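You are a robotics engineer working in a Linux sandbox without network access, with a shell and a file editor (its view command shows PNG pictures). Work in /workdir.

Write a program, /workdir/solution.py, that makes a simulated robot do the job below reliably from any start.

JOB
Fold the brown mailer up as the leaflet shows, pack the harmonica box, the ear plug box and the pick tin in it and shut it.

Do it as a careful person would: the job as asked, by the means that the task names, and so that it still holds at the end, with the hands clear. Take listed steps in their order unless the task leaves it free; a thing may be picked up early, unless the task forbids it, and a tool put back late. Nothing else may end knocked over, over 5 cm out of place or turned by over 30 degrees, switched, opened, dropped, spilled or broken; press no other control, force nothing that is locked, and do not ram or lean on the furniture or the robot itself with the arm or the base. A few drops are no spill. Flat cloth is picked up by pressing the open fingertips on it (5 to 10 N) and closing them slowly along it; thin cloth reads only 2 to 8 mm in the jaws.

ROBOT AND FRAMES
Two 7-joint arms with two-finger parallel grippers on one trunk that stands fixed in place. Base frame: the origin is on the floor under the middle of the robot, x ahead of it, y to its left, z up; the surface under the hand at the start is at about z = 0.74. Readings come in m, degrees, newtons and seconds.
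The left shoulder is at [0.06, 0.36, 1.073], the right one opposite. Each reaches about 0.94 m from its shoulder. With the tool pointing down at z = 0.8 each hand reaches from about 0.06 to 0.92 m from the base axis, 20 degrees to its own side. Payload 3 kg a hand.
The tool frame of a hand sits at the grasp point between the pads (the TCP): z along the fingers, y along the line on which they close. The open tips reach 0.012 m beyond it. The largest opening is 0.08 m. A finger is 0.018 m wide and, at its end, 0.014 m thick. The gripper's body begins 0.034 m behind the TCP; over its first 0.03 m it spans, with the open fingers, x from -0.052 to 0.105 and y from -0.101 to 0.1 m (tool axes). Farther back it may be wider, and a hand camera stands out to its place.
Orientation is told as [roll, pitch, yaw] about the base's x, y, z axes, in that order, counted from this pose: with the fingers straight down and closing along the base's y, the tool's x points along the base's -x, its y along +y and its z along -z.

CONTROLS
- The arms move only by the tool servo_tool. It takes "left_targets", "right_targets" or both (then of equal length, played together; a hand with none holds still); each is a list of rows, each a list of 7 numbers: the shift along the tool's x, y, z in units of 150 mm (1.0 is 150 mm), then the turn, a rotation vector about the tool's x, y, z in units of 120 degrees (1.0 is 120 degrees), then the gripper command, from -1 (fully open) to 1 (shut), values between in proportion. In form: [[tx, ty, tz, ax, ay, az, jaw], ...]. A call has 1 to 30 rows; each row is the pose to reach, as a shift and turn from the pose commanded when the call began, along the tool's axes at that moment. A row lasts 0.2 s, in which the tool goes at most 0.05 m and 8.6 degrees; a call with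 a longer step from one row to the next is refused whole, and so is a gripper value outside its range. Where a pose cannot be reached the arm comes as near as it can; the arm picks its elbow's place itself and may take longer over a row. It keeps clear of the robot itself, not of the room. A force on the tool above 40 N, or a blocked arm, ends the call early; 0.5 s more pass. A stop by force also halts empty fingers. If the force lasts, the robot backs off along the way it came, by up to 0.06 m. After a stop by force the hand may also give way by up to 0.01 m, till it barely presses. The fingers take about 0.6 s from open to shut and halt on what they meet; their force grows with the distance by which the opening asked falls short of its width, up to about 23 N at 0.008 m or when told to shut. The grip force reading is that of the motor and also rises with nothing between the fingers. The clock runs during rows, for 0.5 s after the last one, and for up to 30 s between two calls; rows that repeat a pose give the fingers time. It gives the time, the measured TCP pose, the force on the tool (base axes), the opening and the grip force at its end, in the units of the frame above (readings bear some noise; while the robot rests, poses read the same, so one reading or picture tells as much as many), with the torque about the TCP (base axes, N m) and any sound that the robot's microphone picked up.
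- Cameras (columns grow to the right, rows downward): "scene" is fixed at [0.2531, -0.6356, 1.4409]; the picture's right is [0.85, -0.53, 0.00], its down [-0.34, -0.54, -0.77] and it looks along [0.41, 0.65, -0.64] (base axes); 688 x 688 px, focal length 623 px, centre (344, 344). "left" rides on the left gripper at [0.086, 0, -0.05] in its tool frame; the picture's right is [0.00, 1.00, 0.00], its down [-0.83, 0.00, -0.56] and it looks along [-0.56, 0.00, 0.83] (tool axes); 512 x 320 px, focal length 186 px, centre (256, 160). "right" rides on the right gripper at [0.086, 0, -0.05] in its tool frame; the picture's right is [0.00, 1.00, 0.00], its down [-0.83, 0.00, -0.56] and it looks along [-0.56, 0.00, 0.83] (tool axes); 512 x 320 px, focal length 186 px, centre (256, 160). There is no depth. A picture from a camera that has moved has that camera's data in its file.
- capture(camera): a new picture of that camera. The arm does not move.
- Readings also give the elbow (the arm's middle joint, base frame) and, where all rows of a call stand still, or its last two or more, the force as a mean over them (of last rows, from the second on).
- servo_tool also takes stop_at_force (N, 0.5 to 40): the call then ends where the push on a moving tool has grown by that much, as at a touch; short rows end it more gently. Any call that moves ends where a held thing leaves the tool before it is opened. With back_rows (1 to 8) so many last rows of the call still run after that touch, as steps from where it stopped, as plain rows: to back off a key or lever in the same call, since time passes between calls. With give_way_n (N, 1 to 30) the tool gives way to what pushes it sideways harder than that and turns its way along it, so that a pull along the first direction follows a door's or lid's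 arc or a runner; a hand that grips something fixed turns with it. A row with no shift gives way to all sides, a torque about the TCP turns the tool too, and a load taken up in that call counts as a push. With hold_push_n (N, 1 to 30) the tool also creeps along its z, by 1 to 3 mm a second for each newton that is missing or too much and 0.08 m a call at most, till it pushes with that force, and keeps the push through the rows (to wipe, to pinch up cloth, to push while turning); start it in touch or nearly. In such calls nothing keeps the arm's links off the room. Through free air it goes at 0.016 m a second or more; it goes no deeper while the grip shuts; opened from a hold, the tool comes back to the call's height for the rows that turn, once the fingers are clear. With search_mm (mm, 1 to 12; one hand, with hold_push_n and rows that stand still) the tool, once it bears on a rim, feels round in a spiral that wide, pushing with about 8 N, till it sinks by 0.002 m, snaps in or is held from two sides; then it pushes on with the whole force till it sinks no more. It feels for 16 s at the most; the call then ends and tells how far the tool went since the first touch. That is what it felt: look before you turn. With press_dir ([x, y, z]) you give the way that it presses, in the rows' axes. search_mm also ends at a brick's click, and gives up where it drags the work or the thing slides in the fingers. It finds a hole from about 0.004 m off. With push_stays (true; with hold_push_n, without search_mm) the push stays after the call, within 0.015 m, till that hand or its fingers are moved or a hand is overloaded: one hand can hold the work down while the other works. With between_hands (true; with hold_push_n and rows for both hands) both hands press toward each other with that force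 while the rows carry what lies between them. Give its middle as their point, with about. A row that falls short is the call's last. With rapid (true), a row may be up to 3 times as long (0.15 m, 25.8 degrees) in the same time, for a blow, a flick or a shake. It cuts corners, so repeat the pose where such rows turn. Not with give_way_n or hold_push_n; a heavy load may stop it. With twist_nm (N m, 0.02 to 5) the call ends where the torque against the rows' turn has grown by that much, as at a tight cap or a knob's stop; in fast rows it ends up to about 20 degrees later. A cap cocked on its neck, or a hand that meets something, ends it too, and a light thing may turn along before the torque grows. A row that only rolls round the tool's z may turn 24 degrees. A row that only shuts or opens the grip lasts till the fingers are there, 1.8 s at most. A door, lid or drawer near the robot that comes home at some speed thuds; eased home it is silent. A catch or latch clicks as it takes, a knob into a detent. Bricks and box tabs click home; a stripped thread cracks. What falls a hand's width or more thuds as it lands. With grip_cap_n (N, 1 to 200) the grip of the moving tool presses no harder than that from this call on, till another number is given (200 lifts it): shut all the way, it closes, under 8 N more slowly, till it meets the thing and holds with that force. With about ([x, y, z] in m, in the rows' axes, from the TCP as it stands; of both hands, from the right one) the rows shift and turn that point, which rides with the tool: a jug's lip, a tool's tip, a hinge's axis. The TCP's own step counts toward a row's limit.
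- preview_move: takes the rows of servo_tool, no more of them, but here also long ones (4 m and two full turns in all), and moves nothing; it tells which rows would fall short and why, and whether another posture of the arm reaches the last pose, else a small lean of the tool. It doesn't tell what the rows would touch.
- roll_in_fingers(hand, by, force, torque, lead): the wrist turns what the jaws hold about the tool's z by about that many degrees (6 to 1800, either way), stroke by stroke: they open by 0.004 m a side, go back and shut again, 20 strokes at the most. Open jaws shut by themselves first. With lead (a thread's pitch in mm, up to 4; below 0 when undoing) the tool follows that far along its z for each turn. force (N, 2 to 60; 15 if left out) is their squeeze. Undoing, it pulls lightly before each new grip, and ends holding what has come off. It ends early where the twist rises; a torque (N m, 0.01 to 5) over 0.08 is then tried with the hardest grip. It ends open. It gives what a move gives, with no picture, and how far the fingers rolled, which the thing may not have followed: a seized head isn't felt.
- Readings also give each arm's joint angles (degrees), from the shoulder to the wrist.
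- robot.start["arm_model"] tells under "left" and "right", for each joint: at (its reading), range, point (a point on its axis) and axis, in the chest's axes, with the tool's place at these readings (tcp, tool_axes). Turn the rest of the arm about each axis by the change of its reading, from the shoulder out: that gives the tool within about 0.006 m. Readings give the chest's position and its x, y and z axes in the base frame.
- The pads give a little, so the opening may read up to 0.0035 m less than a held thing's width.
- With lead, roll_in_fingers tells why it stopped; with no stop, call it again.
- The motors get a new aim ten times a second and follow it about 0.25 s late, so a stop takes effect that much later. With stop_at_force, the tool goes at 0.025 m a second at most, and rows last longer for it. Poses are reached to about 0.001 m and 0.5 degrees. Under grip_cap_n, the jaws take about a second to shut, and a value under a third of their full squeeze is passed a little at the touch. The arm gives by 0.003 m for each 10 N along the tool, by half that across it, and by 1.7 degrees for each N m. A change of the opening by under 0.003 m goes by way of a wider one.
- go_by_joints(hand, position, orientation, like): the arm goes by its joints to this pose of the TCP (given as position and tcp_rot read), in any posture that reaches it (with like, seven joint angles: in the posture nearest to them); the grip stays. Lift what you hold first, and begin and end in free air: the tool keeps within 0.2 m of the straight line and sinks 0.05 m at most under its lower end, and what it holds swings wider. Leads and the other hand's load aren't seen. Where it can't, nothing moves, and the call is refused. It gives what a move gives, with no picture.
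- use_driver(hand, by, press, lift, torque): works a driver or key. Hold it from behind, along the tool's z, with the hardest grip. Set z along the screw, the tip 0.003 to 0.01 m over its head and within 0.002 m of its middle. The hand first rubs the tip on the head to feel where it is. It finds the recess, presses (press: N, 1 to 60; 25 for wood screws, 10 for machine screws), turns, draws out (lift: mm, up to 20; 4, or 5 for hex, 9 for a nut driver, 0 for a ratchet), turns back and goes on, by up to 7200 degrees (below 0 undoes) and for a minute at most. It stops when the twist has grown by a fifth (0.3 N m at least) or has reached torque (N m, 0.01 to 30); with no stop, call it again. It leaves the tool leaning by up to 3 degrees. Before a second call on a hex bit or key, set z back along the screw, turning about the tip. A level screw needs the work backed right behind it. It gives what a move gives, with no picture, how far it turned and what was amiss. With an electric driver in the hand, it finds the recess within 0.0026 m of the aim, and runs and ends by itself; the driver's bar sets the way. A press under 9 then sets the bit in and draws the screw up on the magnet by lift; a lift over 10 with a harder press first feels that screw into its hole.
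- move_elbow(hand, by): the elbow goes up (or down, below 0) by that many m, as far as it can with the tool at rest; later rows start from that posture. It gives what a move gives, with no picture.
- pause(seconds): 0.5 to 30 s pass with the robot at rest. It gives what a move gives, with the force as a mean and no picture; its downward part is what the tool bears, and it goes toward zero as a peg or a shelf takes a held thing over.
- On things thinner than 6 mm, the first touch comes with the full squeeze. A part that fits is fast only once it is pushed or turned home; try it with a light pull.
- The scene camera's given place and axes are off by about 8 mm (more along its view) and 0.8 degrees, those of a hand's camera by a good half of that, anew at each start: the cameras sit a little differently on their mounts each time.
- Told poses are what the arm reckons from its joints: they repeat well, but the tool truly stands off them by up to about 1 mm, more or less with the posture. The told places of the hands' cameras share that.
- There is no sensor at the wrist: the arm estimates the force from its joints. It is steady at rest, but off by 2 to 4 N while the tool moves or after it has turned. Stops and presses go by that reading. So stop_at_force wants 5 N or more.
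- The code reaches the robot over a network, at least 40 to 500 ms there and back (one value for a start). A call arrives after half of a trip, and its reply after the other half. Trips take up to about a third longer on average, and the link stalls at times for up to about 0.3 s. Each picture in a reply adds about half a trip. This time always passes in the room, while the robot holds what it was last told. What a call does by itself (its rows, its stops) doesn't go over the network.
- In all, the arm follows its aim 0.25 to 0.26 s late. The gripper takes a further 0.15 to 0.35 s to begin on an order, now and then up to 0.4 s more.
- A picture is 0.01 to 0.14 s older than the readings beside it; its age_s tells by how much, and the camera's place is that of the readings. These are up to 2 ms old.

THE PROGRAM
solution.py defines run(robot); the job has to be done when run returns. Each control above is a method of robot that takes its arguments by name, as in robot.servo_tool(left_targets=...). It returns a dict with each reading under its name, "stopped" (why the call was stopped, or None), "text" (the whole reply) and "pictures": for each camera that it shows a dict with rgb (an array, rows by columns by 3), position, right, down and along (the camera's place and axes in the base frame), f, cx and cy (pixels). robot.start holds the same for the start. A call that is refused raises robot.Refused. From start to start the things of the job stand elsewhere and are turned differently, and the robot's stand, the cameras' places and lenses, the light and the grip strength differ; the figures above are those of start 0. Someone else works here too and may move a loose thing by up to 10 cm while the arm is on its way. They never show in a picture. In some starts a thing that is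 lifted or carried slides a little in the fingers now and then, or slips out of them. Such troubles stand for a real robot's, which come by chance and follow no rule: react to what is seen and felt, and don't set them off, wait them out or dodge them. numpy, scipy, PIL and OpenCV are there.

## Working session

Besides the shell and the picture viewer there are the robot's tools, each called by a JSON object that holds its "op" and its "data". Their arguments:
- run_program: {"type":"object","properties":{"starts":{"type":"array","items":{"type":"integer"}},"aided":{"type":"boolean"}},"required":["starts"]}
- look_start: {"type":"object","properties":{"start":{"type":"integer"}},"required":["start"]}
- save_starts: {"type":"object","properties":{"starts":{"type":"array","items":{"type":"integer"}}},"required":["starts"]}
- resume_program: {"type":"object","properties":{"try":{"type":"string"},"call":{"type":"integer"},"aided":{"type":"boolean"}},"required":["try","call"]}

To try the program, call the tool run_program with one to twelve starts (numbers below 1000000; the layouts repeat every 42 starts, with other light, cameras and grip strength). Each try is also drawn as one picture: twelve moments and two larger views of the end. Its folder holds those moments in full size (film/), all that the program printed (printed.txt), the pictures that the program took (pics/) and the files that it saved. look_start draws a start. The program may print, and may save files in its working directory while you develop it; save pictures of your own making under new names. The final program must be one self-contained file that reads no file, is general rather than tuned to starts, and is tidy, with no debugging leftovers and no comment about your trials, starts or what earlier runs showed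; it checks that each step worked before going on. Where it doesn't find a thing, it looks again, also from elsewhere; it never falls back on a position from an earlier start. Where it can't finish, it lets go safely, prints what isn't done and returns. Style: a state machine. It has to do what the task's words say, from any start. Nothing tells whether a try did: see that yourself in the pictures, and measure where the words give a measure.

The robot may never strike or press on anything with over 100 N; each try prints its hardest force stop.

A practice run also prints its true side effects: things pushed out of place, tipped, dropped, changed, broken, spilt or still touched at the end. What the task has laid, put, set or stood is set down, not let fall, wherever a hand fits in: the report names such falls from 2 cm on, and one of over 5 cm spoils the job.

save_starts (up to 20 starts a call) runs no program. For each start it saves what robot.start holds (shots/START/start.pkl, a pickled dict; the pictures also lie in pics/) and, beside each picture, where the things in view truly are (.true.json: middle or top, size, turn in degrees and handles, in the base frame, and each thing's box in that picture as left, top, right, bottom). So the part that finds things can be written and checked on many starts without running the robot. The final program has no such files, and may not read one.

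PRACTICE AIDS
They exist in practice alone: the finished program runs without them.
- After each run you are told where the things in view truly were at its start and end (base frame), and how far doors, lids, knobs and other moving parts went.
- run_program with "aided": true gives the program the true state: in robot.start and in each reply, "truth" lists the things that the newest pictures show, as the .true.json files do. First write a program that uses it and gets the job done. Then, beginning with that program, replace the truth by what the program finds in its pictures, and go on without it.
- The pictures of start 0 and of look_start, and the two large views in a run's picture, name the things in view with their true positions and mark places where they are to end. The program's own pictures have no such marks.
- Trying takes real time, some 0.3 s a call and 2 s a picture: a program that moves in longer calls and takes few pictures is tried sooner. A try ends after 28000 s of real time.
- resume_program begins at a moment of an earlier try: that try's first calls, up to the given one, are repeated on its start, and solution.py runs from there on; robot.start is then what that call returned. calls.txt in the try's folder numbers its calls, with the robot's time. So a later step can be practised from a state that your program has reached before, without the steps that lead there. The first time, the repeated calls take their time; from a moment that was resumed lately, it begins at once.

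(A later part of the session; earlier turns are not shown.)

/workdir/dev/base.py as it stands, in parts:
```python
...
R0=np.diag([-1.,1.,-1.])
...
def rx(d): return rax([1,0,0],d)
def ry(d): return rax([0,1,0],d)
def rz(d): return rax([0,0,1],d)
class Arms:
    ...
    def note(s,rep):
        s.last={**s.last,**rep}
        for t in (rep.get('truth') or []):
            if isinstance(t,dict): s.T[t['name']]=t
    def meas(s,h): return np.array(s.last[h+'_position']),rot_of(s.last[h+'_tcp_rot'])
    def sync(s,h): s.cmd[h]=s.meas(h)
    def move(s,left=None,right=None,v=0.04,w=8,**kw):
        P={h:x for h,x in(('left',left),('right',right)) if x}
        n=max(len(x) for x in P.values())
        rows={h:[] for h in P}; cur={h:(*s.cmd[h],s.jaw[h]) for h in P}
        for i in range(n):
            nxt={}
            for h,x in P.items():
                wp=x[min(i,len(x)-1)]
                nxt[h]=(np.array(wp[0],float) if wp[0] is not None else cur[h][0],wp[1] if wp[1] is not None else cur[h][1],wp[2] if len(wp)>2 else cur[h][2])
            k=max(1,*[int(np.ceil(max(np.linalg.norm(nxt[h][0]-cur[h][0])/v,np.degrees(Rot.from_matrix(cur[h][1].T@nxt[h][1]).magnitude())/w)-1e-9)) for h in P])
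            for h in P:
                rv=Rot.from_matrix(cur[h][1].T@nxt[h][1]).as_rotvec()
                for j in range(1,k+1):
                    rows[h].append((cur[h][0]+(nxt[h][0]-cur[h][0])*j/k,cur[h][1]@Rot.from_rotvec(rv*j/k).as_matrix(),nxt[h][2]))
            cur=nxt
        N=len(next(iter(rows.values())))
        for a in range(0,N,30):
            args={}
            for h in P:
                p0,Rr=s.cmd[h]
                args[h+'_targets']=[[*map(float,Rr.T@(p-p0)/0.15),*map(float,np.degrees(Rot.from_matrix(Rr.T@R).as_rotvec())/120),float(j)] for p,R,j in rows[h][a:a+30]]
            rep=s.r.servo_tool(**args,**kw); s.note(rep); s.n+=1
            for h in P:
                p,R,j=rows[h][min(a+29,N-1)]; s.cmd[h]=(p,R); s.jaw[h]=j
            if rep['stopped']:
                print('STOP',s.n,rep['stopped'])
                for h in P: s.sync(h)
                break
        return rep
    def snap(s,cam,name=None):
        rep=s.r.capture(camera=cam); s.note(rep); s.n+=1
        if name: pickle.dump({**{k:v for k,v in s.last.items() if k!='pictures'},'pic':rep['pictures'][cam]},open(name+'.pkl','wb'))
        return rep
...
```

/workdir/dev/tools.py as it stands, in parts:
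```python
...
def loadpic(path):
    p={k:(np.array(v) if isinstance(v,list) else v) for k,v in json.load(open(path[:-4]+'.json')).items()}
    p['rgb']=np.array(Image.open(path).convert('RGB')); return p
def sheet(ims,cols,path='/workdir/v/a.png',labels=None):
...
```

View /workdir/v/a.png

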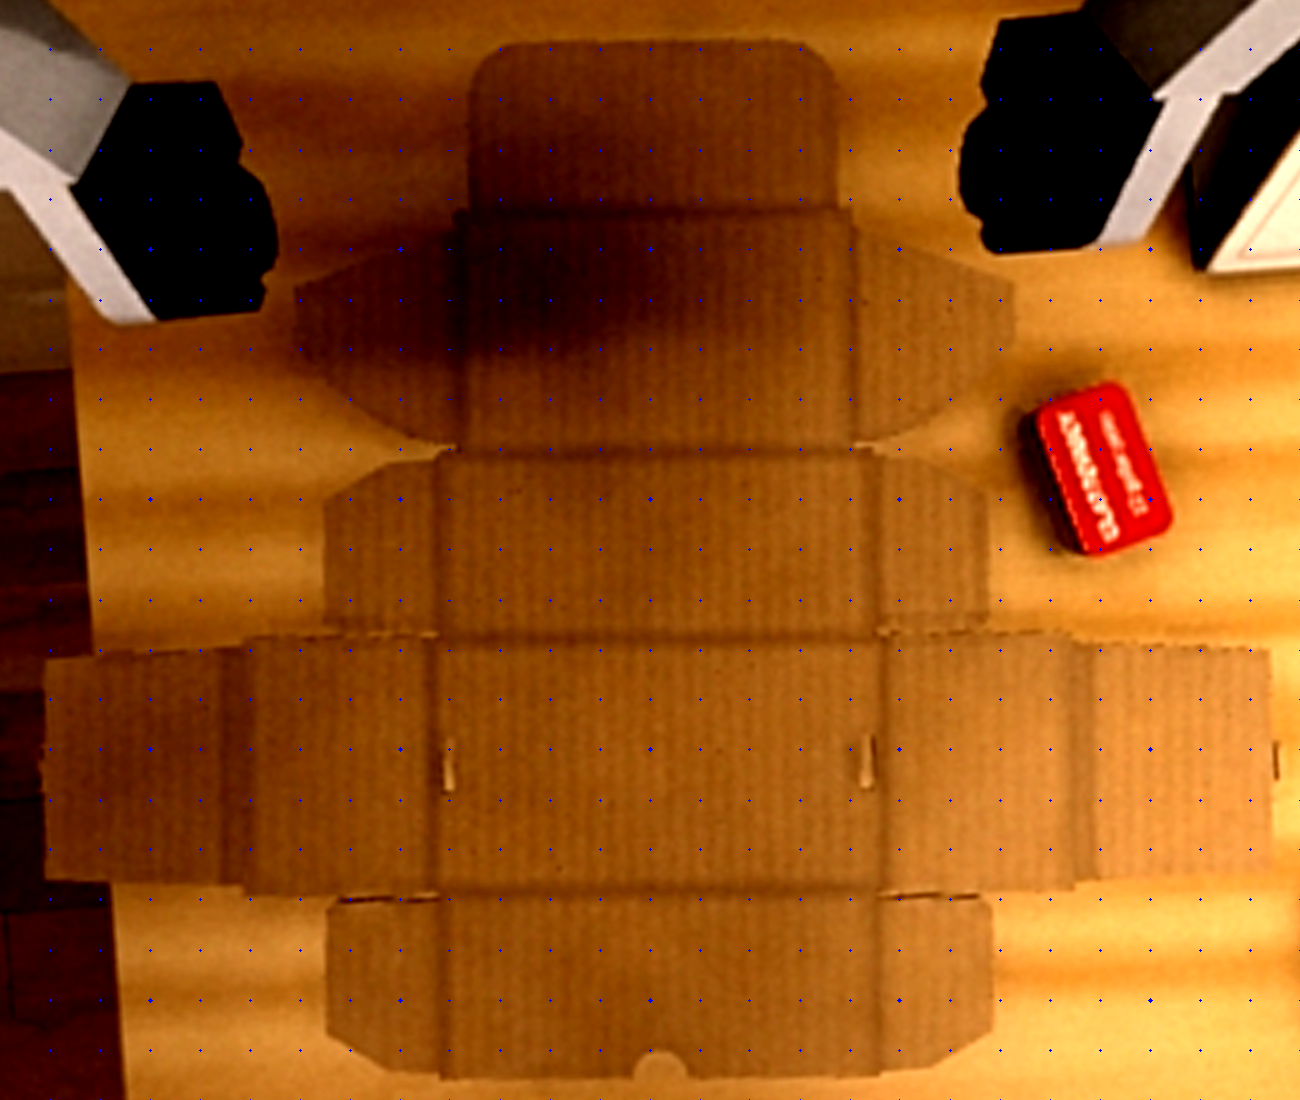

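View /workdir/v/b.png

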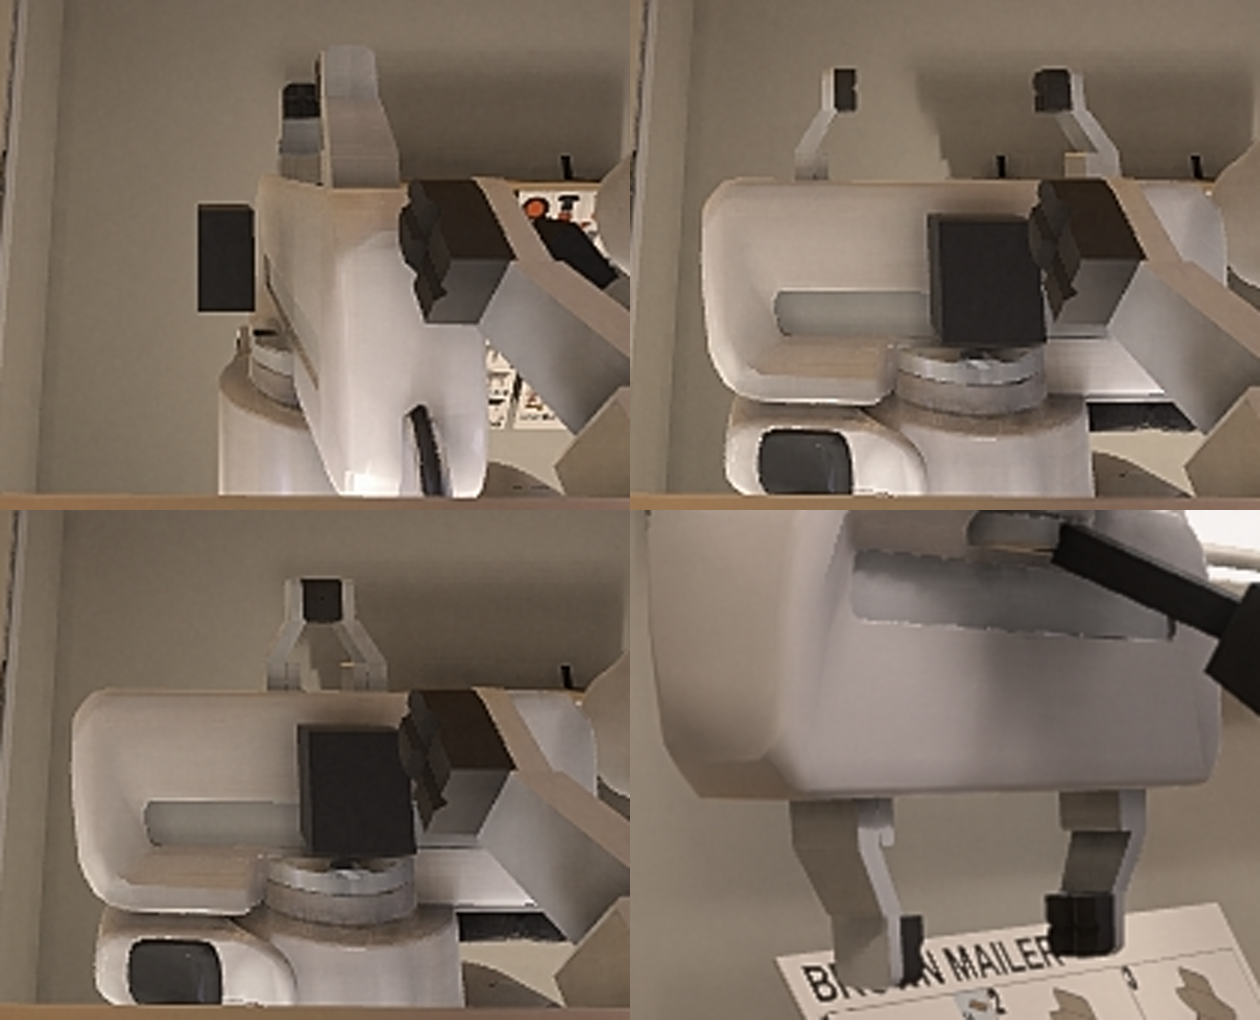

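```bash
cd /workdir; python3 - <<'E'
s=open('dev/base.py').read()
s=s.replace("""            if rep['stopped']:
""","""            extra=[l for l in rep['text'].split('\\n') if not l.startswith(('t:','left_','right_','chest','left joints','right joints'))]
            if extra: print('NOTE',s.n,extra)
            if rep['stopped']:
""")
s+='''
SH={'front wall':'FW','back wall':'BW','lid':'LID','tuck flap':'TF','left front ear':'LFE','left back ear':'LBE','right front ear':'RFE','right back ear':'RBE','left outer wall':'LO','left wall top':'LT','left inner wall':'LI','right outer wall':'RO','right wall top':'RT','right inner wall':'RI','left lid wing':'LW','right lid wing':'RW'}
def angs(A,allz=False):
    T={t['name']:t for t in A.last.get('truth',[])}
    o=' '.join(f"{v}={T['brown mailer '+k]['now']:.0f}" for k,v in SH.items() if 'brown mailer '+k in T and (allz or abs(T['brown mailer '+k]['now'])>0.5))
    m=T.get('brown mailer')
    return o+(f" | {m['centre']} yaw {m['yaw']} tilt {m['tilt']}" if m else '')+f' n={len(T)}'
def frame(A):
    T=A.T; c=np.array(T['brown mailer']['centre']); c[2]=0.74
    a=T['brown mailer']['yaw']+90
    return c,rz(a)
def log(A,tag=''):
    o=f"{A.n} {tag} t={A.last['t']}"
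    for h in('left','right'):
        p,R=A.meas(h); o+=f" {h[0].upper()} e={((p-A.cmd[h][0])*1000).round(1)} F={A.last[h+'_wrist_force']} w={A.last[h+'_grip_width']*1000:.1f}"
    print(o,'\\n      ',angs(A))
'''
open('dev/base.py','w').write(s)
E
cat > dev/e2.py <<'E'
def run(robot):
    A=Arms(robot)
    c,M=frame(A)
    W=lambda x,y,z: c+M@np.array([x,y,z])/1000
    Rd=ry(20)@R0
    def campose(p,R): return np.array(p)-R@np.array([0.086,0,-0.05])
    A.move(right=[([0.4,-0.35,1.05],R0,1)],left=[(campose(c+[0.0,0,0.33],Rd),Rd)])
    A.snap('left'); log(A); print(angs(A,True))
    RL=M@rx(-25)@rz(-90)@R0
    RR=M@rx(20)@rz(90)@R0
    A.move(left=[(W(0,60,100),RL,1),(W(0,60,22),RL,1)]); log(A)
    A.move(left=[(W(0,60,5),RL,1)],stop_at_force=8); log(A,'pressed')
    A.move(left=[(None,None)]*2); log(A,'still')
    A.move(left=[(A.cmd['left'][0]-[0,0,0.002],None)]); log(A,'deeper')
    RR=M@rz(90)@R0
    A.move(right=[(W(-145,-60,100),RR,1),(W(-145,-60,20),RR,1)]); log(A)
    for z in (15,13,12,11,10,12.5):
        A.move(right=[(W(-145,-60,z),RR,1)]); log(A,f'z={z}')
    for x in (-141,-139,-138,-137,-136):
        A.move(right=[(W(x,-60,12.5),RR,1)]); log(A,f'x={x}')
    for a in (3,6,10,15,20,30):
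        r=73; 
        A.move(right=[(W(-49-14-r*np.cos(np.radians(a)),-60,12.5+r*np.sin(np.radians(a))),RR,1)],v=0.004); log(A,f'a={a}')
    A.move(right=[(W(-150,-60,50),RR,1)]); log(A,'away')
    A.snap('scene'); A.snap('right'); log(A)
E
cat dev/base.py dev/e2.py > solution.py; MUJOCO_GL=osmesa python3 -c "
import mujoco
m=mujoco.MjModel.from_xml_string('<mujoco><worldbody><geom size=\"1\"/></worldbody></mujoco>');r=mujoco.Renderer(m);print('osmesa ok')" 2>&1 | tail -1;MUJOCO_GL=egl python3 -c "
import mujoco
m=mujoco.MjModel.from_xml_string('<mujoco><worldbody><geom size=\"1\"/></worldbody></mujoco>');r=mujoco.Renderer(m);print('egl ok')" 2>&1 | tail -1
```

```text
AttributeError: 'NoneType' object has no attribute 'glGetError'
AttributeError: 'NoneType' object has no attribute 'eglQueryString'
```

{"op": "run_program", "data": {"starts": [7], "aided": true}}

```text
start 7: the program ran to its end; ended at 30 s after 27 calls; force stops 0; side effects: mailer is still touched; picture: runs/004_start7/film.png
truly, at the start (base frame, m): brown mailer middle [0.61, 0.136, 0.741], turned -91.0 degrees; harmonica box middle [0.559, -0.185, 0.751], turned -11.0 degrees; brown mailer inside top [0.614, 0.136, 0.743], turned -91.0 degrees; ear plug box middle [0.47, -0.102, 0.749], turned 80.0 degrees; pick tin middle [0.672, -0.17, 0.748], turned -82.0 degrees; brown mailer left front ear middle [0.527, 0.243, 0.741], turned to -0.0 degrees (shut 90.0, open 0.0); folded blue baby shirt middle [0.595, -0.345, 0.77], turned -89.0 degrees; brown mailer left outer wall middle [0.612, 0.261, 0.741], turned to -0.0 degrees (shut 90.0, open 0.0); brown mailer front wall middle [0.525, 0.137, 0.741], turned to -0.0 degrees (shut 90.0, open 0.0); brown mailer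 left wall top middle [0.612, 0.301, 0.741], turned to 0.0 degrees (shut 90.0, open 0.0); folded grey baby shirt middle [0.603, -0.342, 0.75], turned -91.0 degrees; mailer leaflet middle [0.825, -0.285, 0.873], turned -89.0 degrees; brown mailer left inner wall middle [0.612, 0.34, 0.741], turned to 0.0 degrees (shut 90.0, open 0.0); brown mailer left back ear middle [0.695, 0.242, 0.741], turned to 0.0 degrees (shut 90.0, open 0.0); brown mailer back wall middle [0.696, 0.135, 0.741], turned to -0.0 degrees (shut 90.0, open 0.0); brown mailer right inner wall middle [0.609, -0.068, 0.741], turned to 0.0 degrees (shut 90.0, open 0.0)
truly, at the end (base frame, m): brown mailer middle [0.611, 0.136, 0.741], turned -91.0 degrees; harmonica box middle [0.559, -0.185, 0.751], turned -11.0 degrees; brown mailer inside top [0.615, 0.136, 0.743], turned -91.0 degrees; ear plug box middle [0.47, -0.102, 0.749], turned 80.0 degrees; pick tin middle [0.672, -0.17, 0.748], turned -82.0 degrees; brown mailer left outer wall middle [0.612, 0.261, 0.741], turned to 0.0 degrees (shut 90.0, open 0.0); brown mailer right front ear middle [0.526, 0.03, 0.742], turned to -0.0 degrees (shut 90.0, open 0.0); brown mailer left back ear middle [0.696, 0.241, 0.742], turned to 0.0 degrees (shut 90.0, open 0.0); brown mailer left front ear middle [0.528, 0.243, 0.742], turned to 0.0 degrees (shut 90.0, open 0.0); brown mailer front wall middle [0.526, 0.137, 0.742], turned to 0.0 degrees (shut 90.0, open 0.0); brown mailer back wall middle [0.696, 0.135, 0.741], turned to 0.0 degrees (shut 90.0, open 0.0); brown mailer left wall top middle [0.612, 0.301, 0.742], turned to -0.0 degrees (shut 90.0, open 0.0); brown mailer left inner wall middle [0.613, 0.34, 0.742], turned to -0.0 degrees (shut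 90.0, open 0.0); brown mailer right outer wall middle [0.61, 0.011, 0.741], turned to -0.0 degrees (shut 90.0, open 0.0); brown mailer left lid wing middle [0.78, 0.238, 0.741], turned to 0.0 degrees (shut 90.0, open 0.0); brown mailer lid middle [0.78, 0.134, 0.742], turned to -0.0 degrees (shut 90.0, open 0.0)
truly, parts that move: brown mailer left front ear turns from 90 (shut) to 0 (open) degrees: -0 at the start, -0 to -0 on the way, 0 at the end; brown mailer left outer wall turns from 90 (shut) to 0 (open) degrees: -0 at the start, -0 to -0 on the way, 0 at the end; brown mailer front wall turns from 90 (shut) to 0 (open) degrees: -0 at the start, -0 to -0 on the way, 0 at the end; brown mailer left wall top turns from 90 (shut) to 0 (open) degrees: 0 at the start, 0 to 0 on the way, -0 at the end; brown mailer left inner wall turns from 90 (shut) to 0 (open) degrees: 0 at the start, 0 to 0 on the way, -0 at the end; brown mailer left back ear turns from 90 (shut) to 0 (open) degrees: 0 at the start, 0 to 0 on the way, 0 at the end; brown mailer back wall turns from 90 (shut) to 0 (open) degrees: -0 at the start, -0 to -0 on the way, 0 at the end; brown mailer right inner wall turns from 90 (shut) to 0 (open) degrees: 0 at the start, 0 to 0 on the way, 0 at the end
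, 0.136, 0.741] yaw -91.0 tilt 0 n=16
12 z=10 t=17.5 L e=[ 0.1 -0.1  1.9] F=[-0.4, -0.9, 3.0] w=0.0 R e=[-2.3 -1.4  2.3] F=[-3.4, -6.2, 11.8] w=0.0 
        | [0.611, 0.136, 0.741] yaw -91.0 tilt 0 n=16
13 z=12.5 t=18.3 L e=[ 0.1 -0.1  1.9] F=[-0.6, -0.8, 3.5] w=0.0 R e=[-2.3 -1.4 -0.2] F=[-2.1, -5.2, 7.0] w=0.0 
        | [0.611, 0.136, 0.741] yaw -91.0 tilt 0 n=16
14 x=-141 t=19.1 L e=[ 0.2 -0.1  1.9] F=[-0.8, -0.9, 3.9] w=0.0 R e=[-1.7 -0.8  0. ] F=[-0.3, -2.0, 2.6] w=0.0 
        | [0.611, 0.136, 0.741] yaw -91.0 tilt 0 n=16
15 x=-139 t=19.8 L e=[ 0.2 -0.1  1.9] F=[-1.5, -0.9, 4.7] w=0.0 R e=[-2.9 -1.  -0.2] F=[-1.5, -0.8, 3.3] w=0.0 
        | [0.611, 0.136, 0.741] yaw -91.0 tilt 0 n=16
16 x=-138 t=20.6 L e=[ 0.2 -0.1  1.9] F=[-1.0, -1.0, 3.8] w=0.0 R e=[-3.1 -1.3 -0.1] F=[-1.9, -2.2, 2.6] w=0.0 
        | [0.611, 0.136, 0.741] yaw -91.0 tilt 0 n=16
17 x=-137 t=21.4 L e=[ 0.2 -0.1  1.9] F=[-0.8, -1.0, 3.8] w=0.0 R e=[-2.6 -1.2 -0.2] F=[-2.5, -3.3, 4.4] w=0.0 
        | [0.611, 0.136, 0.741] yaw -91.0 tilt 0 n=16
18 x=-136 t=22.2 L e=[ 0.2 -0.1  1.9] F=[-0.7, -1.0, 3.7] w=0.0 R e=[-3.1 -1.3 -0.2] F=[-2.0, -1.6, 3.4] w=0.0 
        | [0.611, 0.136, 0.741] yaw -91.0 tilt 0 n=16
19 a=3 t=23.1 L e=[ 0.2 -0.1  1.9] F=[-1.0, -1.0, 4.1] w=0.0 R e=[-2.1 -1.3 -1.8] F=[2.7, -2.4, 0.4] w=0.0 
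        | [0.611, 0.136, 0.741] yaw -91.0 tilt 0 n=16
20 a=6 t=23.9 L e=[ 0.2 -0.1  1.9] F=[-1.2, -1.0, 4.1] w=0.0 R e=[-1.6 -0.8 -1.6] F=[0.8, -3.1, -1.2] w=0.0 
        | [0.611, 0.136, 0.741] yaw -91.0 tilt 0 n=16
21 a=10 t=24.9 L e=[ 0.2 -0.1  1.9] F=[-1.1, -0.9, 4.0] w=0.0 R e=[-1.6 -0.5 -1.7] F=[1.0, -2.6, -0.1] w=0.0 
        | [0.611, 0.136, 0.741] yaw -91.0 tilt 0 n=16
22 a=15 t=26.0 L e=[ 0.2 -0.1  1.9] F=[-1.1, -0.9, 3.7] w=0.0 R e=[-1.5 -1.1 -1. ] F=[2.1, -1.7, 0.2] w=0.0 
        | [0.611, 0.136, 0.741] yaw -91.0 tilt 0 n=16
23 a=20 t=27.1 L e=[ 0.2 -0.1  1.9] F=[-1.3, -0.7, 4.1] w=0.0 R e=[-1.9 -1.4 -1.8] F=[1.1, -3.3, 0.0] w=0.0 
        | [0.611, 0.136, 0.741] yaw -91.0 tilt 0 n=16
24 a=30 t=28.5 L e=[ 0.2 -0.1  1.9] F=[-1.1, -1.0, 4.1] w=0.0 R e=[-1.5 -1.1 -1.4] F=[0.7, -3.5, -0.7] w=0.0 
        | [0.611, 0.136, 0.741] yaw -91.0 tilt 0 n=16
25 away t=29.4 L e=[ 0.2 -0.1  1.9] F=[-0.9, -1.0, 4.0] w=0.0 R e=[-1.9 -0.8 -1.6] F=[1.1, -2.5, 0.4] w=0.0 
        | [0.611, 0.136, 0.741] yaw -91.0 tilt 0 n=16
27  t=29.4 L e=[ 0.2 -0.1  1.9] F=[-0.9, -1.0, 4.0] w=0.0 R e=[-1.9 -0.8 -1.6] F=[1.1, -2.5, 0.4] w=0.0 
        | [0.611, 0.136, 0.741] yaw -91.0 tilt 0 n=16
```

```bash
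cd /workdir; head -22 runs/004_start7/printed.txt | cut -c1-260; python3 - <<'E'
import sys; sys.path.insert(0,'dev')
from tools import *
f=sorted(glob.glob('runs/004_start7/pics/*.png'))[-2:]
sheet([loadpic(x)['rgb'] for x in f],2)
E
```

```text
2  t=2.5 L e=[ 0.2 -0.4 -0.5] F=[-0.1, -2.4, 1.6] w=80.0 R e=[0.3 0.  0.6] F=[-1.4, -0.6, 1.2] w=0.0 
        | [0.61, 0.136, 0.741] yaw -91.0 tilt 0 n=16
FW=-0 BW=-0 LID=-0 LBE=0 RBE=0 LO=-0 LT=0 RO=-0 RT=0 LW=0 RW=0 | [0.61, 0.136, 0.741] yaw -91.0 tilt 0 n=16
3  t=6.3 L e=[-0.  -0.1 -0.1] F=[-1.5, -2.8, 5.0] w=0.0 R e=[0.2 0.2 0.7] F=[-0.5, -0.2, 0.1] w=0.0 
        | [0.61, 0.136, 0.741] yaw -91.0 tilt 0 n=16
NOTE 4 ["stopped in row 1 (left hand): the force on the tool changed by as much as was asked; the commanded pose now lies on the row's line, as far along as the tool got"]
STOP 4 stopped in row 1 (left hand): the force on the tool changed by as much as was asked; the commanded pose now lies on the row's line, as far along as the tool got
4 pressed t=7.4 L e=[0. 0. 0.] F=[-0.4, 0.2, 0.2] w=0.0 R e=[0.4 0.5 0.6] F=[-1.3, 0.4, 1.3] w=0.0 
        | [0.611, 0.136, 0.741] yaw -91.0 tilt 0 n=16
5 still t=8.4 L e=[ 0.  -0.1  0. ] F=[0.0, -0.2, -0.3] w=0.0 R e=[0.5 0.5 0.6] F=[-1.5, 0.1, 1.0] w=0.0 
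        | [0.611, 0.136, 0.741] yaw -91.0 tilt 0 n=16
6 deeper t=9.2 L e=[ 0.  -0.1  1.9] F=[-1.3, -0.3, 4.0] w=0.0 R e=[0.4 0.4 0.7] F=[-1.8, -0.5, 1.0] w=0.0 
        | [0.611, 0.136, 0.741] yaw -91.0 tilt 0 n=16
7  t=13.5 L e=[ 0.1 -0.1  1.9] F=[-1.3, -0.7, 3.3] w=0.0 R e=[-2.3 -1.4 -1.9] F=[2.4, -2.4, 0.8] w=0.0 
        | [0.611, 0.136, 0.741] yaw -91.0 tilt 0 n=16
8 z=15 t=14.3 L e=[ 0.1 -0.1  1.9] F=[-1.3, -0.9, 3.7] w=0.0 R e=[-2.2 -1.4 -0.8] F=[0.4, -2.9, 0.5] w=0.0 
        | [0.611, 0.136, 0.741] yaw -91.0 tilt 0 n=16
9 z=13 t=15.1 L e=[ 0.1 -0.1  1.9] F=[-1.2, -0.8, 3.6] w=0.0 R e=[-2.3 -1.4 -0.7] F=[0.4, -2.2, 2.4] w=0.0 
        | [0.611, 0.136, 0.741] yaw -91.0 tilt 0 n=16
10 z=12 t=15.9 L e=[ 0.1 -0.1  1.9] F=[-0.9, -1.0, 3.3] w=0.0 R e=[-2.3 -1.4  0.3] F=[-2.1, -4.5, 6.5] w=0.0 
        | [0.611, 0.136, 0.741] yaw -91.0 tilt 0 n=16
11 z=11 t=16.7 L e=[ 0.1 -0.1  1.9] F=[-0.6, -1.0, 3.1] w=0.0 R e=[-2.3 -1.4  1.3] F=[-2.7, -5.1, 9.4] w=0.0 
```

View /workdir/v/a.png

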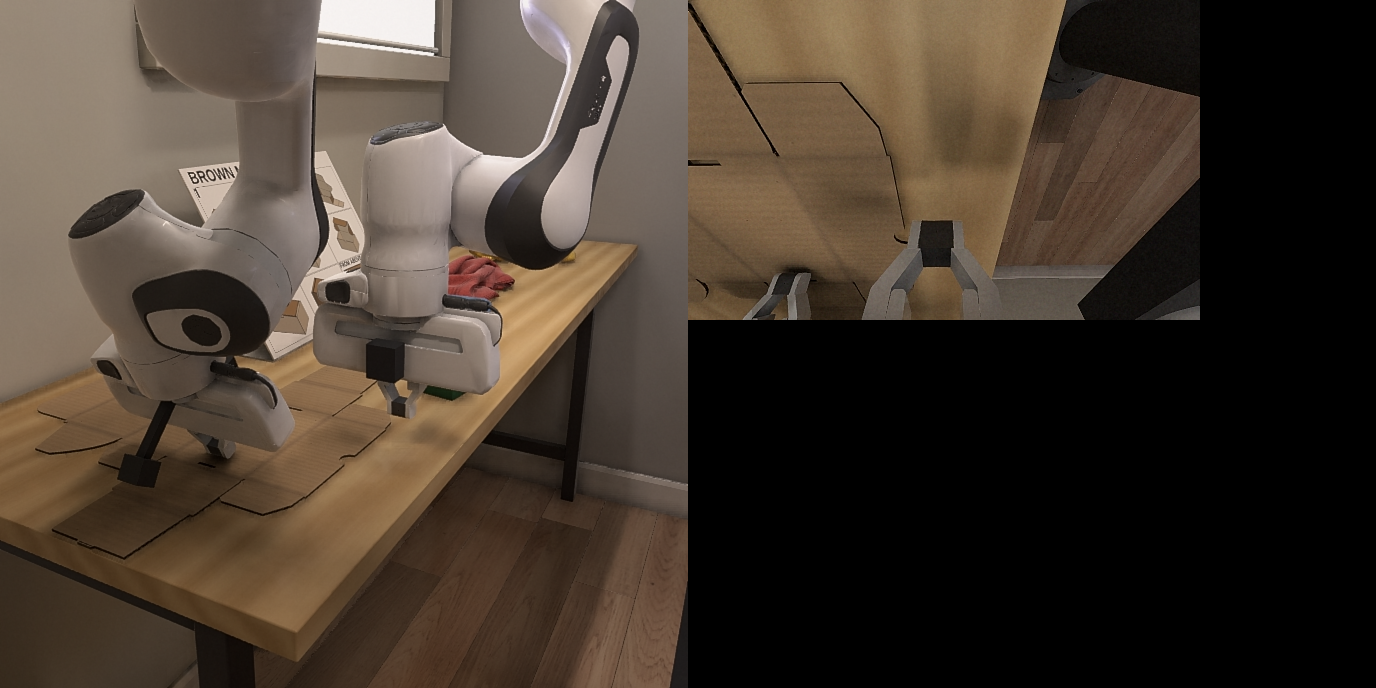

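```bash
cd /workdir; cat >> dev/base.py <<'E'
import builtins
_lf=open('log.txt','w')
def print(*a,**k): builtins.print(*a,**k,file=_lf,flush=True)
class Rec:
    def __init__(s,r): s._r=r; s.start=r.start; s.Refused=r.Refused; s._f=open('rec.pkl','wb'); s._w('start',{},r.start)
    def _w(s,n,k,rep): pickle.dump((n,k,{a:b for a,b in rep.items() if a!='pictures'}),s._f); s._f.flush()
    def __getattr__(s,n):
        def f(**k):
            rep=getattr(s._r,n)(**k); s._w(n,k,rep); return rep
        return f
def campose(p,R): return np.array(p)-R@np.array([0.086,0,-0.05])
E
cat > dev/e2.py <<'E'
def run(robot):
    A=Arms(Rec(robot))
    c,M=frame(A)
    W=lambda x,y,z: c+M@np.array([x,y,z])/1000
    Rd=ry(30)@R0
    A.move(right=[([0.4,-0.35,1.05],R0,1)],left=[(campose(c+[-0.06,0.03,0.2],Rd),Rd)])
    A.snap('left'); log(A); print(angs(A,True))
    RL=M@rx(-25)@rz(-90)@R0
    A.move(left=[(W(0,130,100),RL,1),(W(0,130,22),RL,1)]); log(A); A.sync('left')
    A.move(left=[(W(0,130,13),RL,1)]); log(A,'pressed')
    RR=M@rz(90)@R0
    A.move(right=[(W(-145,-40,100),RR,1),(W(-145,-40,20),RR,1)]); log(A); A.sync('right')
    A.move(right=[(W(-145,-40,13),RR,1)]); log(A)
    for x in (-141,-139,-138,-137,-136,-135,-134):
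        A.move(right=[(W(x,-40,13),RR,1)]); log(A,f'x={x}')
    for a in (3,6,10,15,20,30,45,60):
        r=73; 
        A.move(right=[(W(-49-12-r*np.cos(np.radians(a)),-40,13+r*np.sin(np.radians(a))),RR,1)],v=0.004); log(A,f'a={a}')
    A.snap('scene')
    A.move(right=[(W(-160,-40,50),RR,1)]); log(A,'away')
    A.snap('right'); log(A)
E
cat dev/base.py dev/e2.py > solution.py
```

```text
(no output)
```

{"op": "run_program", "data": {"starts": [7], "aided": true}}

```text
start 7: the program ran to its end; ended at 29 s after 24 calls; force stops 0; side effects: mailer left side is still touched; picture: runs/005_start7/film.png
truly, at the start (base frame, m): brown mailer middle [0.61, 0.136, 0.741], turned -91.0 degrees; harmonica box middle [0.559, -0.185, 0.751], turned -11.0 degrees; brown mailer inside top [0.614, 0.136, 0.743], turned -91.0 degrees; ear plug box middle [0.47, -0.102, 0.749], turned 80.0 degrees; pick tin middle [0.672, -0.17, 0.748], turned -82.0 degrees; brown mailer left front ear middle [0.527, 0.243, 0.741], turned to -0.0 degrees (shut 90.0, open 0.0); folded blue baby shirt middle [0.595, -0.345, 0.77], turned -89.0 degrees; brown mailer left outer wall middle [0.612, 0.261, 0.741], turned to -0.0 degrees (shut 90.0, open 0.0); brown mailer front wall middle [0.525, 0.137, 0.741], turned to -0.0 degrees (shut 90.0, open 0.0); brown mailer left wall top middle [0.612, 0.301, 0.741], turned to 0.0 degrees (shut 90.0, open 0.0); folded grey baby shirt middle [0.603, -0.342, 0.75], turned -91.0 degrees; mailer leaflet middle [0.825, -0.285, 0.873], turned -89.0 degrees; brown mailer left inner wall middle [0.612, 0.34, 0.741], turned to 0.0 degrees (shut 90.0, open 0.0); brown mailer left back ear middle [0.695, 0.242, 0.741], turned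 to 0.0 degrees (shut 90.0, open 0.0); brown mailer back wall middle [0.696, 0.135, 0.741], turned to -0.0 degrees (shut 90.0, open 0.0); brown mailer right inner wall middle [0.609, -0.068, 0.741], turned to 0.0 degrees (shut 90.0, open 0.0)
truly, at the end (base frame, m): brown mailer middle [0.611, 0.136, 0.741], turned -90.0 degrees; brown mailer inside top [0.615, 0.136, 0.743], turned -90.0 degrees; ear plug box middle [0.47, -0.102, 0.749], turned 80.0 degrees; brown mailer left outer wall middle [0.612, 0.261, 0.741], turned to -0.0 degrees (shut 90.0, open 0.0); brown mailer left wall top middle [0.612, 0.301, 0.742], turned to 1.1 degrees (shut 90.0, open 0.0); brown mailer left inner wall middle [0.613, 0.34, 0.742], turned to -0.0 degrees (shut 90.0, open 0.0); brown mailer left back ear middle [0.696, 0.242, 0.742], turned to 0.2 degrees (shut 90.0, open 0.0); brown mailer left front ear middle [0.528, 0.243, 0.742], turned to 0.0 degrees (shut 90.0, open 0.0); brown mailer front wall middle [0.526, 0.137, 0.742], turned to 1.2 degrees (shut 90.0, open 0.0); brown mailer right front ear middle [0.526, 0.03, 0.742], turned to -0.0 degrees (shut 90.0, open 0.0); brown mailer back wall middle [0.697, 0.135, 0.741], turned to 0.0 degrees (shut 90.0, open 0.0); brown mailer left lid wing middle [0.78, 0.238, 0.742], turned to 0.2 degrees (shut 90.0, open 0.0); brown mailer right outer wall middle [0.61, 0.011, 0.741], turned to -0.0 degrees (shut 90.0, open 0.0); brown mailer right wall top middle [0.61, -0.029, 0.741], turned to -0.0 degrees (shut 90.0, open 0.0); brown mailer lid middle [0.78, 0.134, 0.742], turned to -0.0 degrees (shut 90.0, open 0.0); brown mailer right inner wall middle [0.609, -0.068, 0.742], turned to 0.0 degrees (shut 90.0, open 0.0)
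truly, parts that move: brown mailer left front ear turns from 90 (shut) to 0 (open) degrees: -0 at the start, -0 to 0.1 on the way, 0 at the end; brown mailer left outer wall turns from 90 (shut) to 0 (open) degrees: -0 at the start, -0 to 0.2 on the way, -0 at the end; brown mailer front wall turns from 90 (shut) to 0 (open) degrees: -0 at the start, -0 to 1.6 on the way, 1.2 at the end; brown mailer left wall top turns from 90 (shut) to 0 (open) degrees: 0 at the start, 0 to 1.1 on the way, 1.1 at the end; brown mailer left inner wall turns from 90 (shut) to 0 (open) degrees: 0 at the start, 0 to 0 on the way, -0 at the end; brown mailer left back ear turns from 90 (shut) to 0 (open) degrees: 0 at the start, 0 to 0.2 on the way, 0.2 at the end; brown mailer back wall turns from 90 (shut) to 0 (open) degrees: -0 at the start, -0 to -0 on the way, 0 at the end; brown mailer right inner wall turns from 90 (shut) to 0 (open) degrees: 0 at the start, 0 to 0 on the way, 0 at the end
```

```bash
cd /workdir; cat $(ls -d runs/* | tail -1)/log.txt | cut -c1-200
```

```text
2  t=2.5 L e=[-0.5  0.1 -0.1] F=[-0.2, -2.6, 1.8] w=80.0 R e=[ 0.2 -0.1  0.4] F=[-1.6, -0.4, 1.7] w=0.0 
        | [0.61, 0.136, 0.741] yaw -91.0 tilt 0 n=16
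FW=-0 BW=-0 LID=-0 LFE=-0 LBE=0 RFE=-0 RBE=0 LO=-0 LT=0 LI=0 RO=-0 | [0.61, 0.136, 0.741] yaw -91.0 tilt 0 n=16
3  t=6.4 L e=[ 0.3  0.4 -0.5] F=[-1.2, -2.7, 4.6] w=0.0 R e=[0.5 0.4 0.4] F=[0.4, -0.4, -0.3] w=0.0 
        | [0.61, 0.136, 0.741] yaw -91.0 tilt 0 n=16
4 pressed t=7.2 L e=[-0.9 -0.6  4.4] F=[-4.6, -3.8, 15.2] w=0.0 R e=[0.1 0.3 0.5] F=[-0.5, 0.3, 0.7] w=0.0 
       LT=1 | [0.61, 0.136, 0.741] yaw -91.0 tilt 0 n=16
5  t=10.9 L e=[-0.8 -0.6  4.4] F=[-4.3, -4.5, 15.3] w=0.0 R e=[0.3 0.5 0.4] F=[0.8, -2.0, 0.1] w=0.0 
       LT=1 | [0.61, 0.136, 0.741] yaw -91.0 tilt 0 n=16
6  t=11.9 L e=[-0.8 -0.6  4.4] F=[-4.2, -4.4, 15.4] w=0.0 R e=[ 0.3 -0.9 -0.1] F=[1.8, -1.6, -0.3] w=0.0 
       LT=1 | [0.61, 0.136, 0.741] yaw -91.0 tilt 0 n=16
7 x=-141 t=12.8 L e=[-0.8 -0.5  4.4] F=[-4.1, -4.5, 15.3] w=0.0 R e=[-0.1 -0.6 -0.2] F=[2.3, -2.6, 1.4] w=0.0 
       LT=1 | [0.61, 0.136, 0.741] yaw -91.0 tilt 0 n=16
8 x=-139 t=14.4 L e=[-0.8 -0.5  4.4] F=[-4.1, -4.4, 15.4] w=0.0 R e=[-0.4 -0.7 -0.1] F=[2.1, -3.2, 0.4] w=0.0 
       LT=1 | [0.611, 0.136, 0.741] yaw -91.0 tilt 0 n=16
9 x=-138 t=15.2 L e=[-0.8 -0.5  4.4] F=[-4.0, -4.3, 15.3] w=0.0 R e=[-0.3 -0.9 -0.6] F=[0.4, -1.5, 1.9] w=0.0 
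       LT=1 | [0.611, 0.136, 0.741] yaw -91.0 tilt 0 n=16
10 x=-137 t=15.9 L e=[-0.8 -0.5  4.4] F=[-4.3, -4.5, 15.6] w=0.0 R e=[-0.5 -0.8 -0.4] F=[2.4, -1.5, 0.9] w=0.0 
       LT=1 | [0.611, 0.136, 0.741] yaw -91.0 tilt 0 n=16
11 x=-136 t=16.8 L e=[-0.8 -0.5  4.4] F=[-4.1, -4.6, 15.5] w=0.0 R e=[-0.3 -1.3 -0.3] F=[1.0, -1.7, 1.3] w=0.0 
       LT=1 | [0.611, 0.136, 0.741] yaw -91.0 tilt 0 n=16
12 x=-135 t=17.5 L e=[-0.8 -0.5  4.4] F=[-4.1, -4.5, 15.6] w=0.0 R e=[-0.7 -0.7 -0.5] F=[1.5, -2.7, 1.0] w=0.0 
       LT=1 | [0.611, 0.136, 0.741] yaw -91.0 tilt 0 n=16
13 x=-134 t=18.3 L e=[-0.7 -0.6  4.4] F=[-4.0, -4.4, 15.5] w=0.0 R e=[-0.7 -1.2 -0.2] F=[1.1, -2.6, 1.2] w=0.0 
       LT=1 | [0.611, 0.136, 0.741] yaw -91.0 tilt 0 n=16
14 a=3 t=19.1 L e=[-0.6 -0.5  4.4] F=[-3.4, -4.4, 15.3] w=0.0 R e=[-0.5 -1.2 -1.1] F=[0.6, -3.1, -0.3] w=0.0 
       FW=2 LT=1 | [0.611, 0.136, 0.742] yaw -90.0 tilt 0 n=16
15 a=6 t=19.9 L e=[-0.5 -0.5  4.4] F=[-4.0, -4.4, 15.5] w=0.0 R e=[-0.3 -0.6 -0.8] F=[1.6, -1.4, 0.1] w=0.0 
       FW=1 LT=1 | [0.611, 0.136, 0.741] yaw -90.0 tilt 0 n=16
16 a=10 t=20.9 L e=[-0.5 -0.5  4.4] F=[-3.8, -4.5, 15.3] w=0.0 R e=[-0.2 -1.  -0.8] F=[1.5, -2.9, -0.8] w=0.0 
       FW=1 LT=1 | [0.611, 0.136, 0.741] yaw -90.0 tilt 0 n=16
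17 a=15 t=21.9 L e=[-0.5 -0.5  4.4] F=[-4.2, -4.1, 16.0] w=0.0 R e=[-0.3 -1.3 -1.1] F=[2.6, -1.5, -0.4] w=0.0 
       FW=1 LT=1 | [0.611, 0.136, 0.741] yaw -90.0 tilt 0 n=16
18 a=20 t=22.9 L e=[-0.5 -0.5  4.4] F=[-4.0, -4.3, 16.0] w=0.0 R e=[-0.5 -1.2 -0.6] F=[1.9, -2.0, -0.6] w=0.0 
       FW=1 LT=1 | [0.611, 0.136, 0.741] yaw -90.0 tilt 0 n=16
19 a=30 t=24.3 L e=[-0.5 -0.5  4.4] F=[-3.9, -4.4, 15.8] w=0.0 R e=[ 0.1 -0.9 -0.2] F=[0.3, -1.6, -0.2] w=0.0 
       FW=1 LT=1 | [0.611, 0.136, 0.741] yaw -90.0 tilt 0 n=16
20 a=45 t=25.9 L e=[-0.4 -0.5  4.4] F=[-3.8, -4.4, 15.4] w=0.0 R e=[ 0.1 -1.3 -0.5] F=[2.3, -1.9, 0.5] w=0.0 
       FW=1 LT=1 | [0.611, 0.136, 0.741] yaw -90.0 tilt 0 n=16
21 a=60 t=27.6 L e=[-0.4 -0.5  4.4] F=[-3.4, -4.5, 15.4] w=0.0 R e=[-0.3 -1.3 -0.9] F=[0.8, -3.4, 1.2] w=0.0 
       FW=1 LT=1 | [0.611, 0.136, 0.741] yaw -90.0 tilt 0 n=16
23 away t=28.8 L e=[-0.4 -0.5  4.4] F=[-3.3, -4.5, 15.5] w=0.0 R e=[-0.  -1.7  0. ] F=[2.6, -1.5, -0.3] w=0.0 
       FW=1 LT=1 | [0.611, 0.136, 0.741] yaw -90.0 tilt 0 n=16
24  t=28.8 L e=[-0.4 -0.5  4.4] F=[-3.3, -4.5, 15.5] w=0.0 R e=[-0.  -1.7  0. ] F=[2.6, -1.5, -0.3] w=0.0 
       FW=1 LT=1 | [0.611, 0.136, 0.741] yaw -90.0 tilt 0 n=16
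```

```bash
cd /workdir; cat > dev/e2.py <<'E'
def run(robot):
    A=Arms(Rec(robot))
    c,M=frame(A)
    W=lambda x,y,z: c+M@np.array([x,y,z])/1000
    Rd=ry(30)@R0
    A.move(right=[([0.4,-0.35,1.05],R0,1)],left=[(campose(c+[-0.06,0.03,0.2],Rd),Rd)])
    A.snap('left')
    RL=M@rx(-28)@rz(-90)@R0
    A.move(left=[(W(0,120,100),RL,-0.7),(W(0,120,22),RL,-0.7)]); A.sync('left')
    A.move(left=[(W(0,120,11),RL,-0.7)]); log(A,'pressed')
    RR=M@rx(8)@rz(90)@R0
    y=-24
    A.move(right=[(W(-145,y,100),RR,1),(W(-145,y,20),RR,1)]); A.sync('right')
    A.move(right=[(W(-145,y,13.7),RR,1)]); log(A)
    for x in (-137,-135,-134,-133):
        A.move(right=[(W(x,y,13.7),RR,1)]); log(A,f'x={x}')
    def P(a,r=73): return W(-49-11-r*np.cos(np.radians(a)),y,13.7+r*np.sin(np.radians(a)))
    for a in (3,6,10,20,30):
        A.move(right=[(P(a),RR,1)],v=0.004); log(A,f'a={a}')
    for x,z in((-110,45),(-90,55),(-63,60),(-45,60),(-30,55),(-10,45),(0,30),(0,22)):
        A.move(right=[(W(x,y,z),RR,1)],v=0.01); log(A,f'x={x}')
        A.move(right=[(W(x-10,y,z+10),RR,1),(W(-70,y,70),RR,1),(W(-135,y,40),RR,1)] if x>-70 else [(W(-135,y,35),RR,1)],v=0.02); log(A,'away')
        A.note(A.r.pause(seconds=5)); print('     5s',angs(A))
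    A.snap('scene')
E
cat dev/base.py dev/e2.py > solution.py
python3 - <<'E'
s=open('dev/base.py').read()
s=s.replace("""    print(o,'\\n      ',angs(A))""","""    print(o.replace(', ',' ').replace('  ',' '),'::',angs(A))""")
s=s.replace("""f" | {m['centre']} yaw {m['yaw']} tilt {m['tilt']}" if m else '')+f' n={len(T)}'""","""f" | {m['centre'][0]} {m['centre'][1]} {m['centre'][2]} y{m['yaw']+90:.0f} t{m['tilt']}" if m else '')""")
open('dev/base.py','w').write(s)
E
cat dev/base.py dev/e2.py > solution.py
```

```text
(no output)
```

{"op": "run_program", "data": {"starts": [7], "aided": true}}

```text
start 7: the program ran to its end; ended at 101 s after 40 calls; force stops 0; side effects: mailer left side is still touched; picture: runs/006_start7/film.png
truly, at the start (base frame, m): brown mailer middle [0.61, 0.136, 0.741], turned -91.0 degrees; harmonica box middle [0.559, -0.185, 0.751], turned -11.0 degrees; brown mailer inside top [0.614, 0.136, 0.743], turned -91.0 degrees; ear plug box middle [0.47, -0.102, 0.749], turned 80.0 degrees; pick tin middle [0.672, -0.17, 0.748], turned -82.0 degrees; brown mailer left front ear middle [0.527, 0.243, 0.741], turned to -0.0 degrees (shut 90.0, open 0.0); folded blue baby shirt middle [0.595, -0.345, 0.77], turned -89.0 degrees; brown mailer left outer wall middle [0.612, 0.261, 0.741], turned to -0.0 degrees (shut 90.0, open 0.0); brown mailer front wall middle [0.525, 0.137, 0.741], turned to -0.0 degrees (shut 90.0, open 0.0); brown mailer left wall top middle [0.612, 0.301, 0.741], turned to 0.0 degrees (shut 90.0, open 0.0); folded grey baby shirt middle [0.603, -0.342, 0.75], turned -91.0 degrees; mailer leaflet middle [0.825, -0.285, 0.873], turned -89.0 degrees; brown mailer left inner wall middle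 [0.612, 0.34, 0.741], turned to 0.0 degrees (shut 90.0, open 0.0); brown mailer left back ear middle [0.695, 0.242, 0.741], turned to 0.0 degrees (shut 90.0, open 0.0); brown mailer back wall middle [0.696, 0.135, 0.741], turned to -0.0 degrees (shut 90.0, open 0.0); brown mailer right inner wall middle [0.609, -0.068, 0.741], turned to 0.0 degrees (shut 90.0, open 0.0)
truly, at the end (base frame, m): brown mailer middle [0.627, 0.14, 0.741], turned -85.0 degrees; brown mailer inside top [0.631, 0.14, 0.743], turned -85.0 degrees; ear plug box middle [0.47, -0.102, 0.749], turned 80.0 degrees; brown mailer left outer wall middle [0.615, 0.264, 0.741], turned to -0.0 degrees (shut 90.0, open 0.0); brown mailer left wall top middle [0.612, 0.304, 0.742], turned to 1.0 degrees (shut 90.0, open 0.0); brown mailer front wall middle [0.542, 0.132, 0.742], turned to 0.0 degrees (shut 90.0, open 0.0); brown mailer left front ear middle [0.534, 0.238, 0.742], turned to 0.6 degrees (shut 90.0, open 0.0); brown mailer left inner wall middle [0.608, 0.343, 0.742], turned to -0.0 degrees (shut 90.0, open 0.0); brown mailer left back ear middle [0.701, 0.253, 0.742], turned to 0.6 degrees (shut 90.0, open 0.0); brown mailer right front ear middle [0.553, 0.026, 0.742], turned to -0.0 degrees (shut 90.0, open 0.0); brown mailer back wall middle [0.712, 0.148, 0.742], turned to -0.0 degrees (shut 90.0, open 0.0); brown mailer left lid wing middle [0.785, 0.258, 0.742], turned to 0.8 degrees (shut 90.0, open 0.0); brown mailer right outer wall middle [0.638, 0.015, 0.742], turned to 0.3 degrees (shut 90.0, open 0.0); brown mailer lid middle [0.796, 0.155, 0.742], turned to 0.1 degrees (shut 90.0, open 0.0); brown mailer right wall top middle [0.642, -0.024, 0.742], turned to -0.2 degrees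 (shut 90.0, open 0.0); brown mailer right back ear middle [0.72, 0.041, 0.742], turned to -0.0 degrees (shut 90.0, open 0.0)
truly, parts that move: brown mailer left front ear turns from 90 (shut) to 0 (open) degrees: -0 at the start, -0 to 6.8 on the way, 0.6 at the end; brown mailer left outer wall turns from 90 (shut) to 0 (open) degrees: -0 at the start, -0 to 8.6 on the way, -0 at the end; brown mailer front wall turns from 90 (shut) to 0 (open) degrees: -0 at the start, -0 to 13.3 on the way, 0 at the end; brown mailer left wall top turns from 90 (shut) to 0 (open) degrees: 0 at the start, 0 to 1 on the way, 1 at the end; brown mailer left inner wall turns from 90 (shut) to 0 (open) degrees: 0 at the start, 0 to 0 on the way, -0 at the end; brown mailer left back ear turns from 90 (shut) to 0 (open) degrees: 0 at the start, 0 to 7.8 on the way, 0.6 at the end; brown mailer back wall turns from 90 (shut) to 0 (open) degrees: -0 at the start, -0 to 1.2 on the way, -0 at the end; brown mailer right inner wall turns from 90 (shut) to 0 (open) degrees: 0 at the start, 0 to 0 on the way, 0 at the end
```

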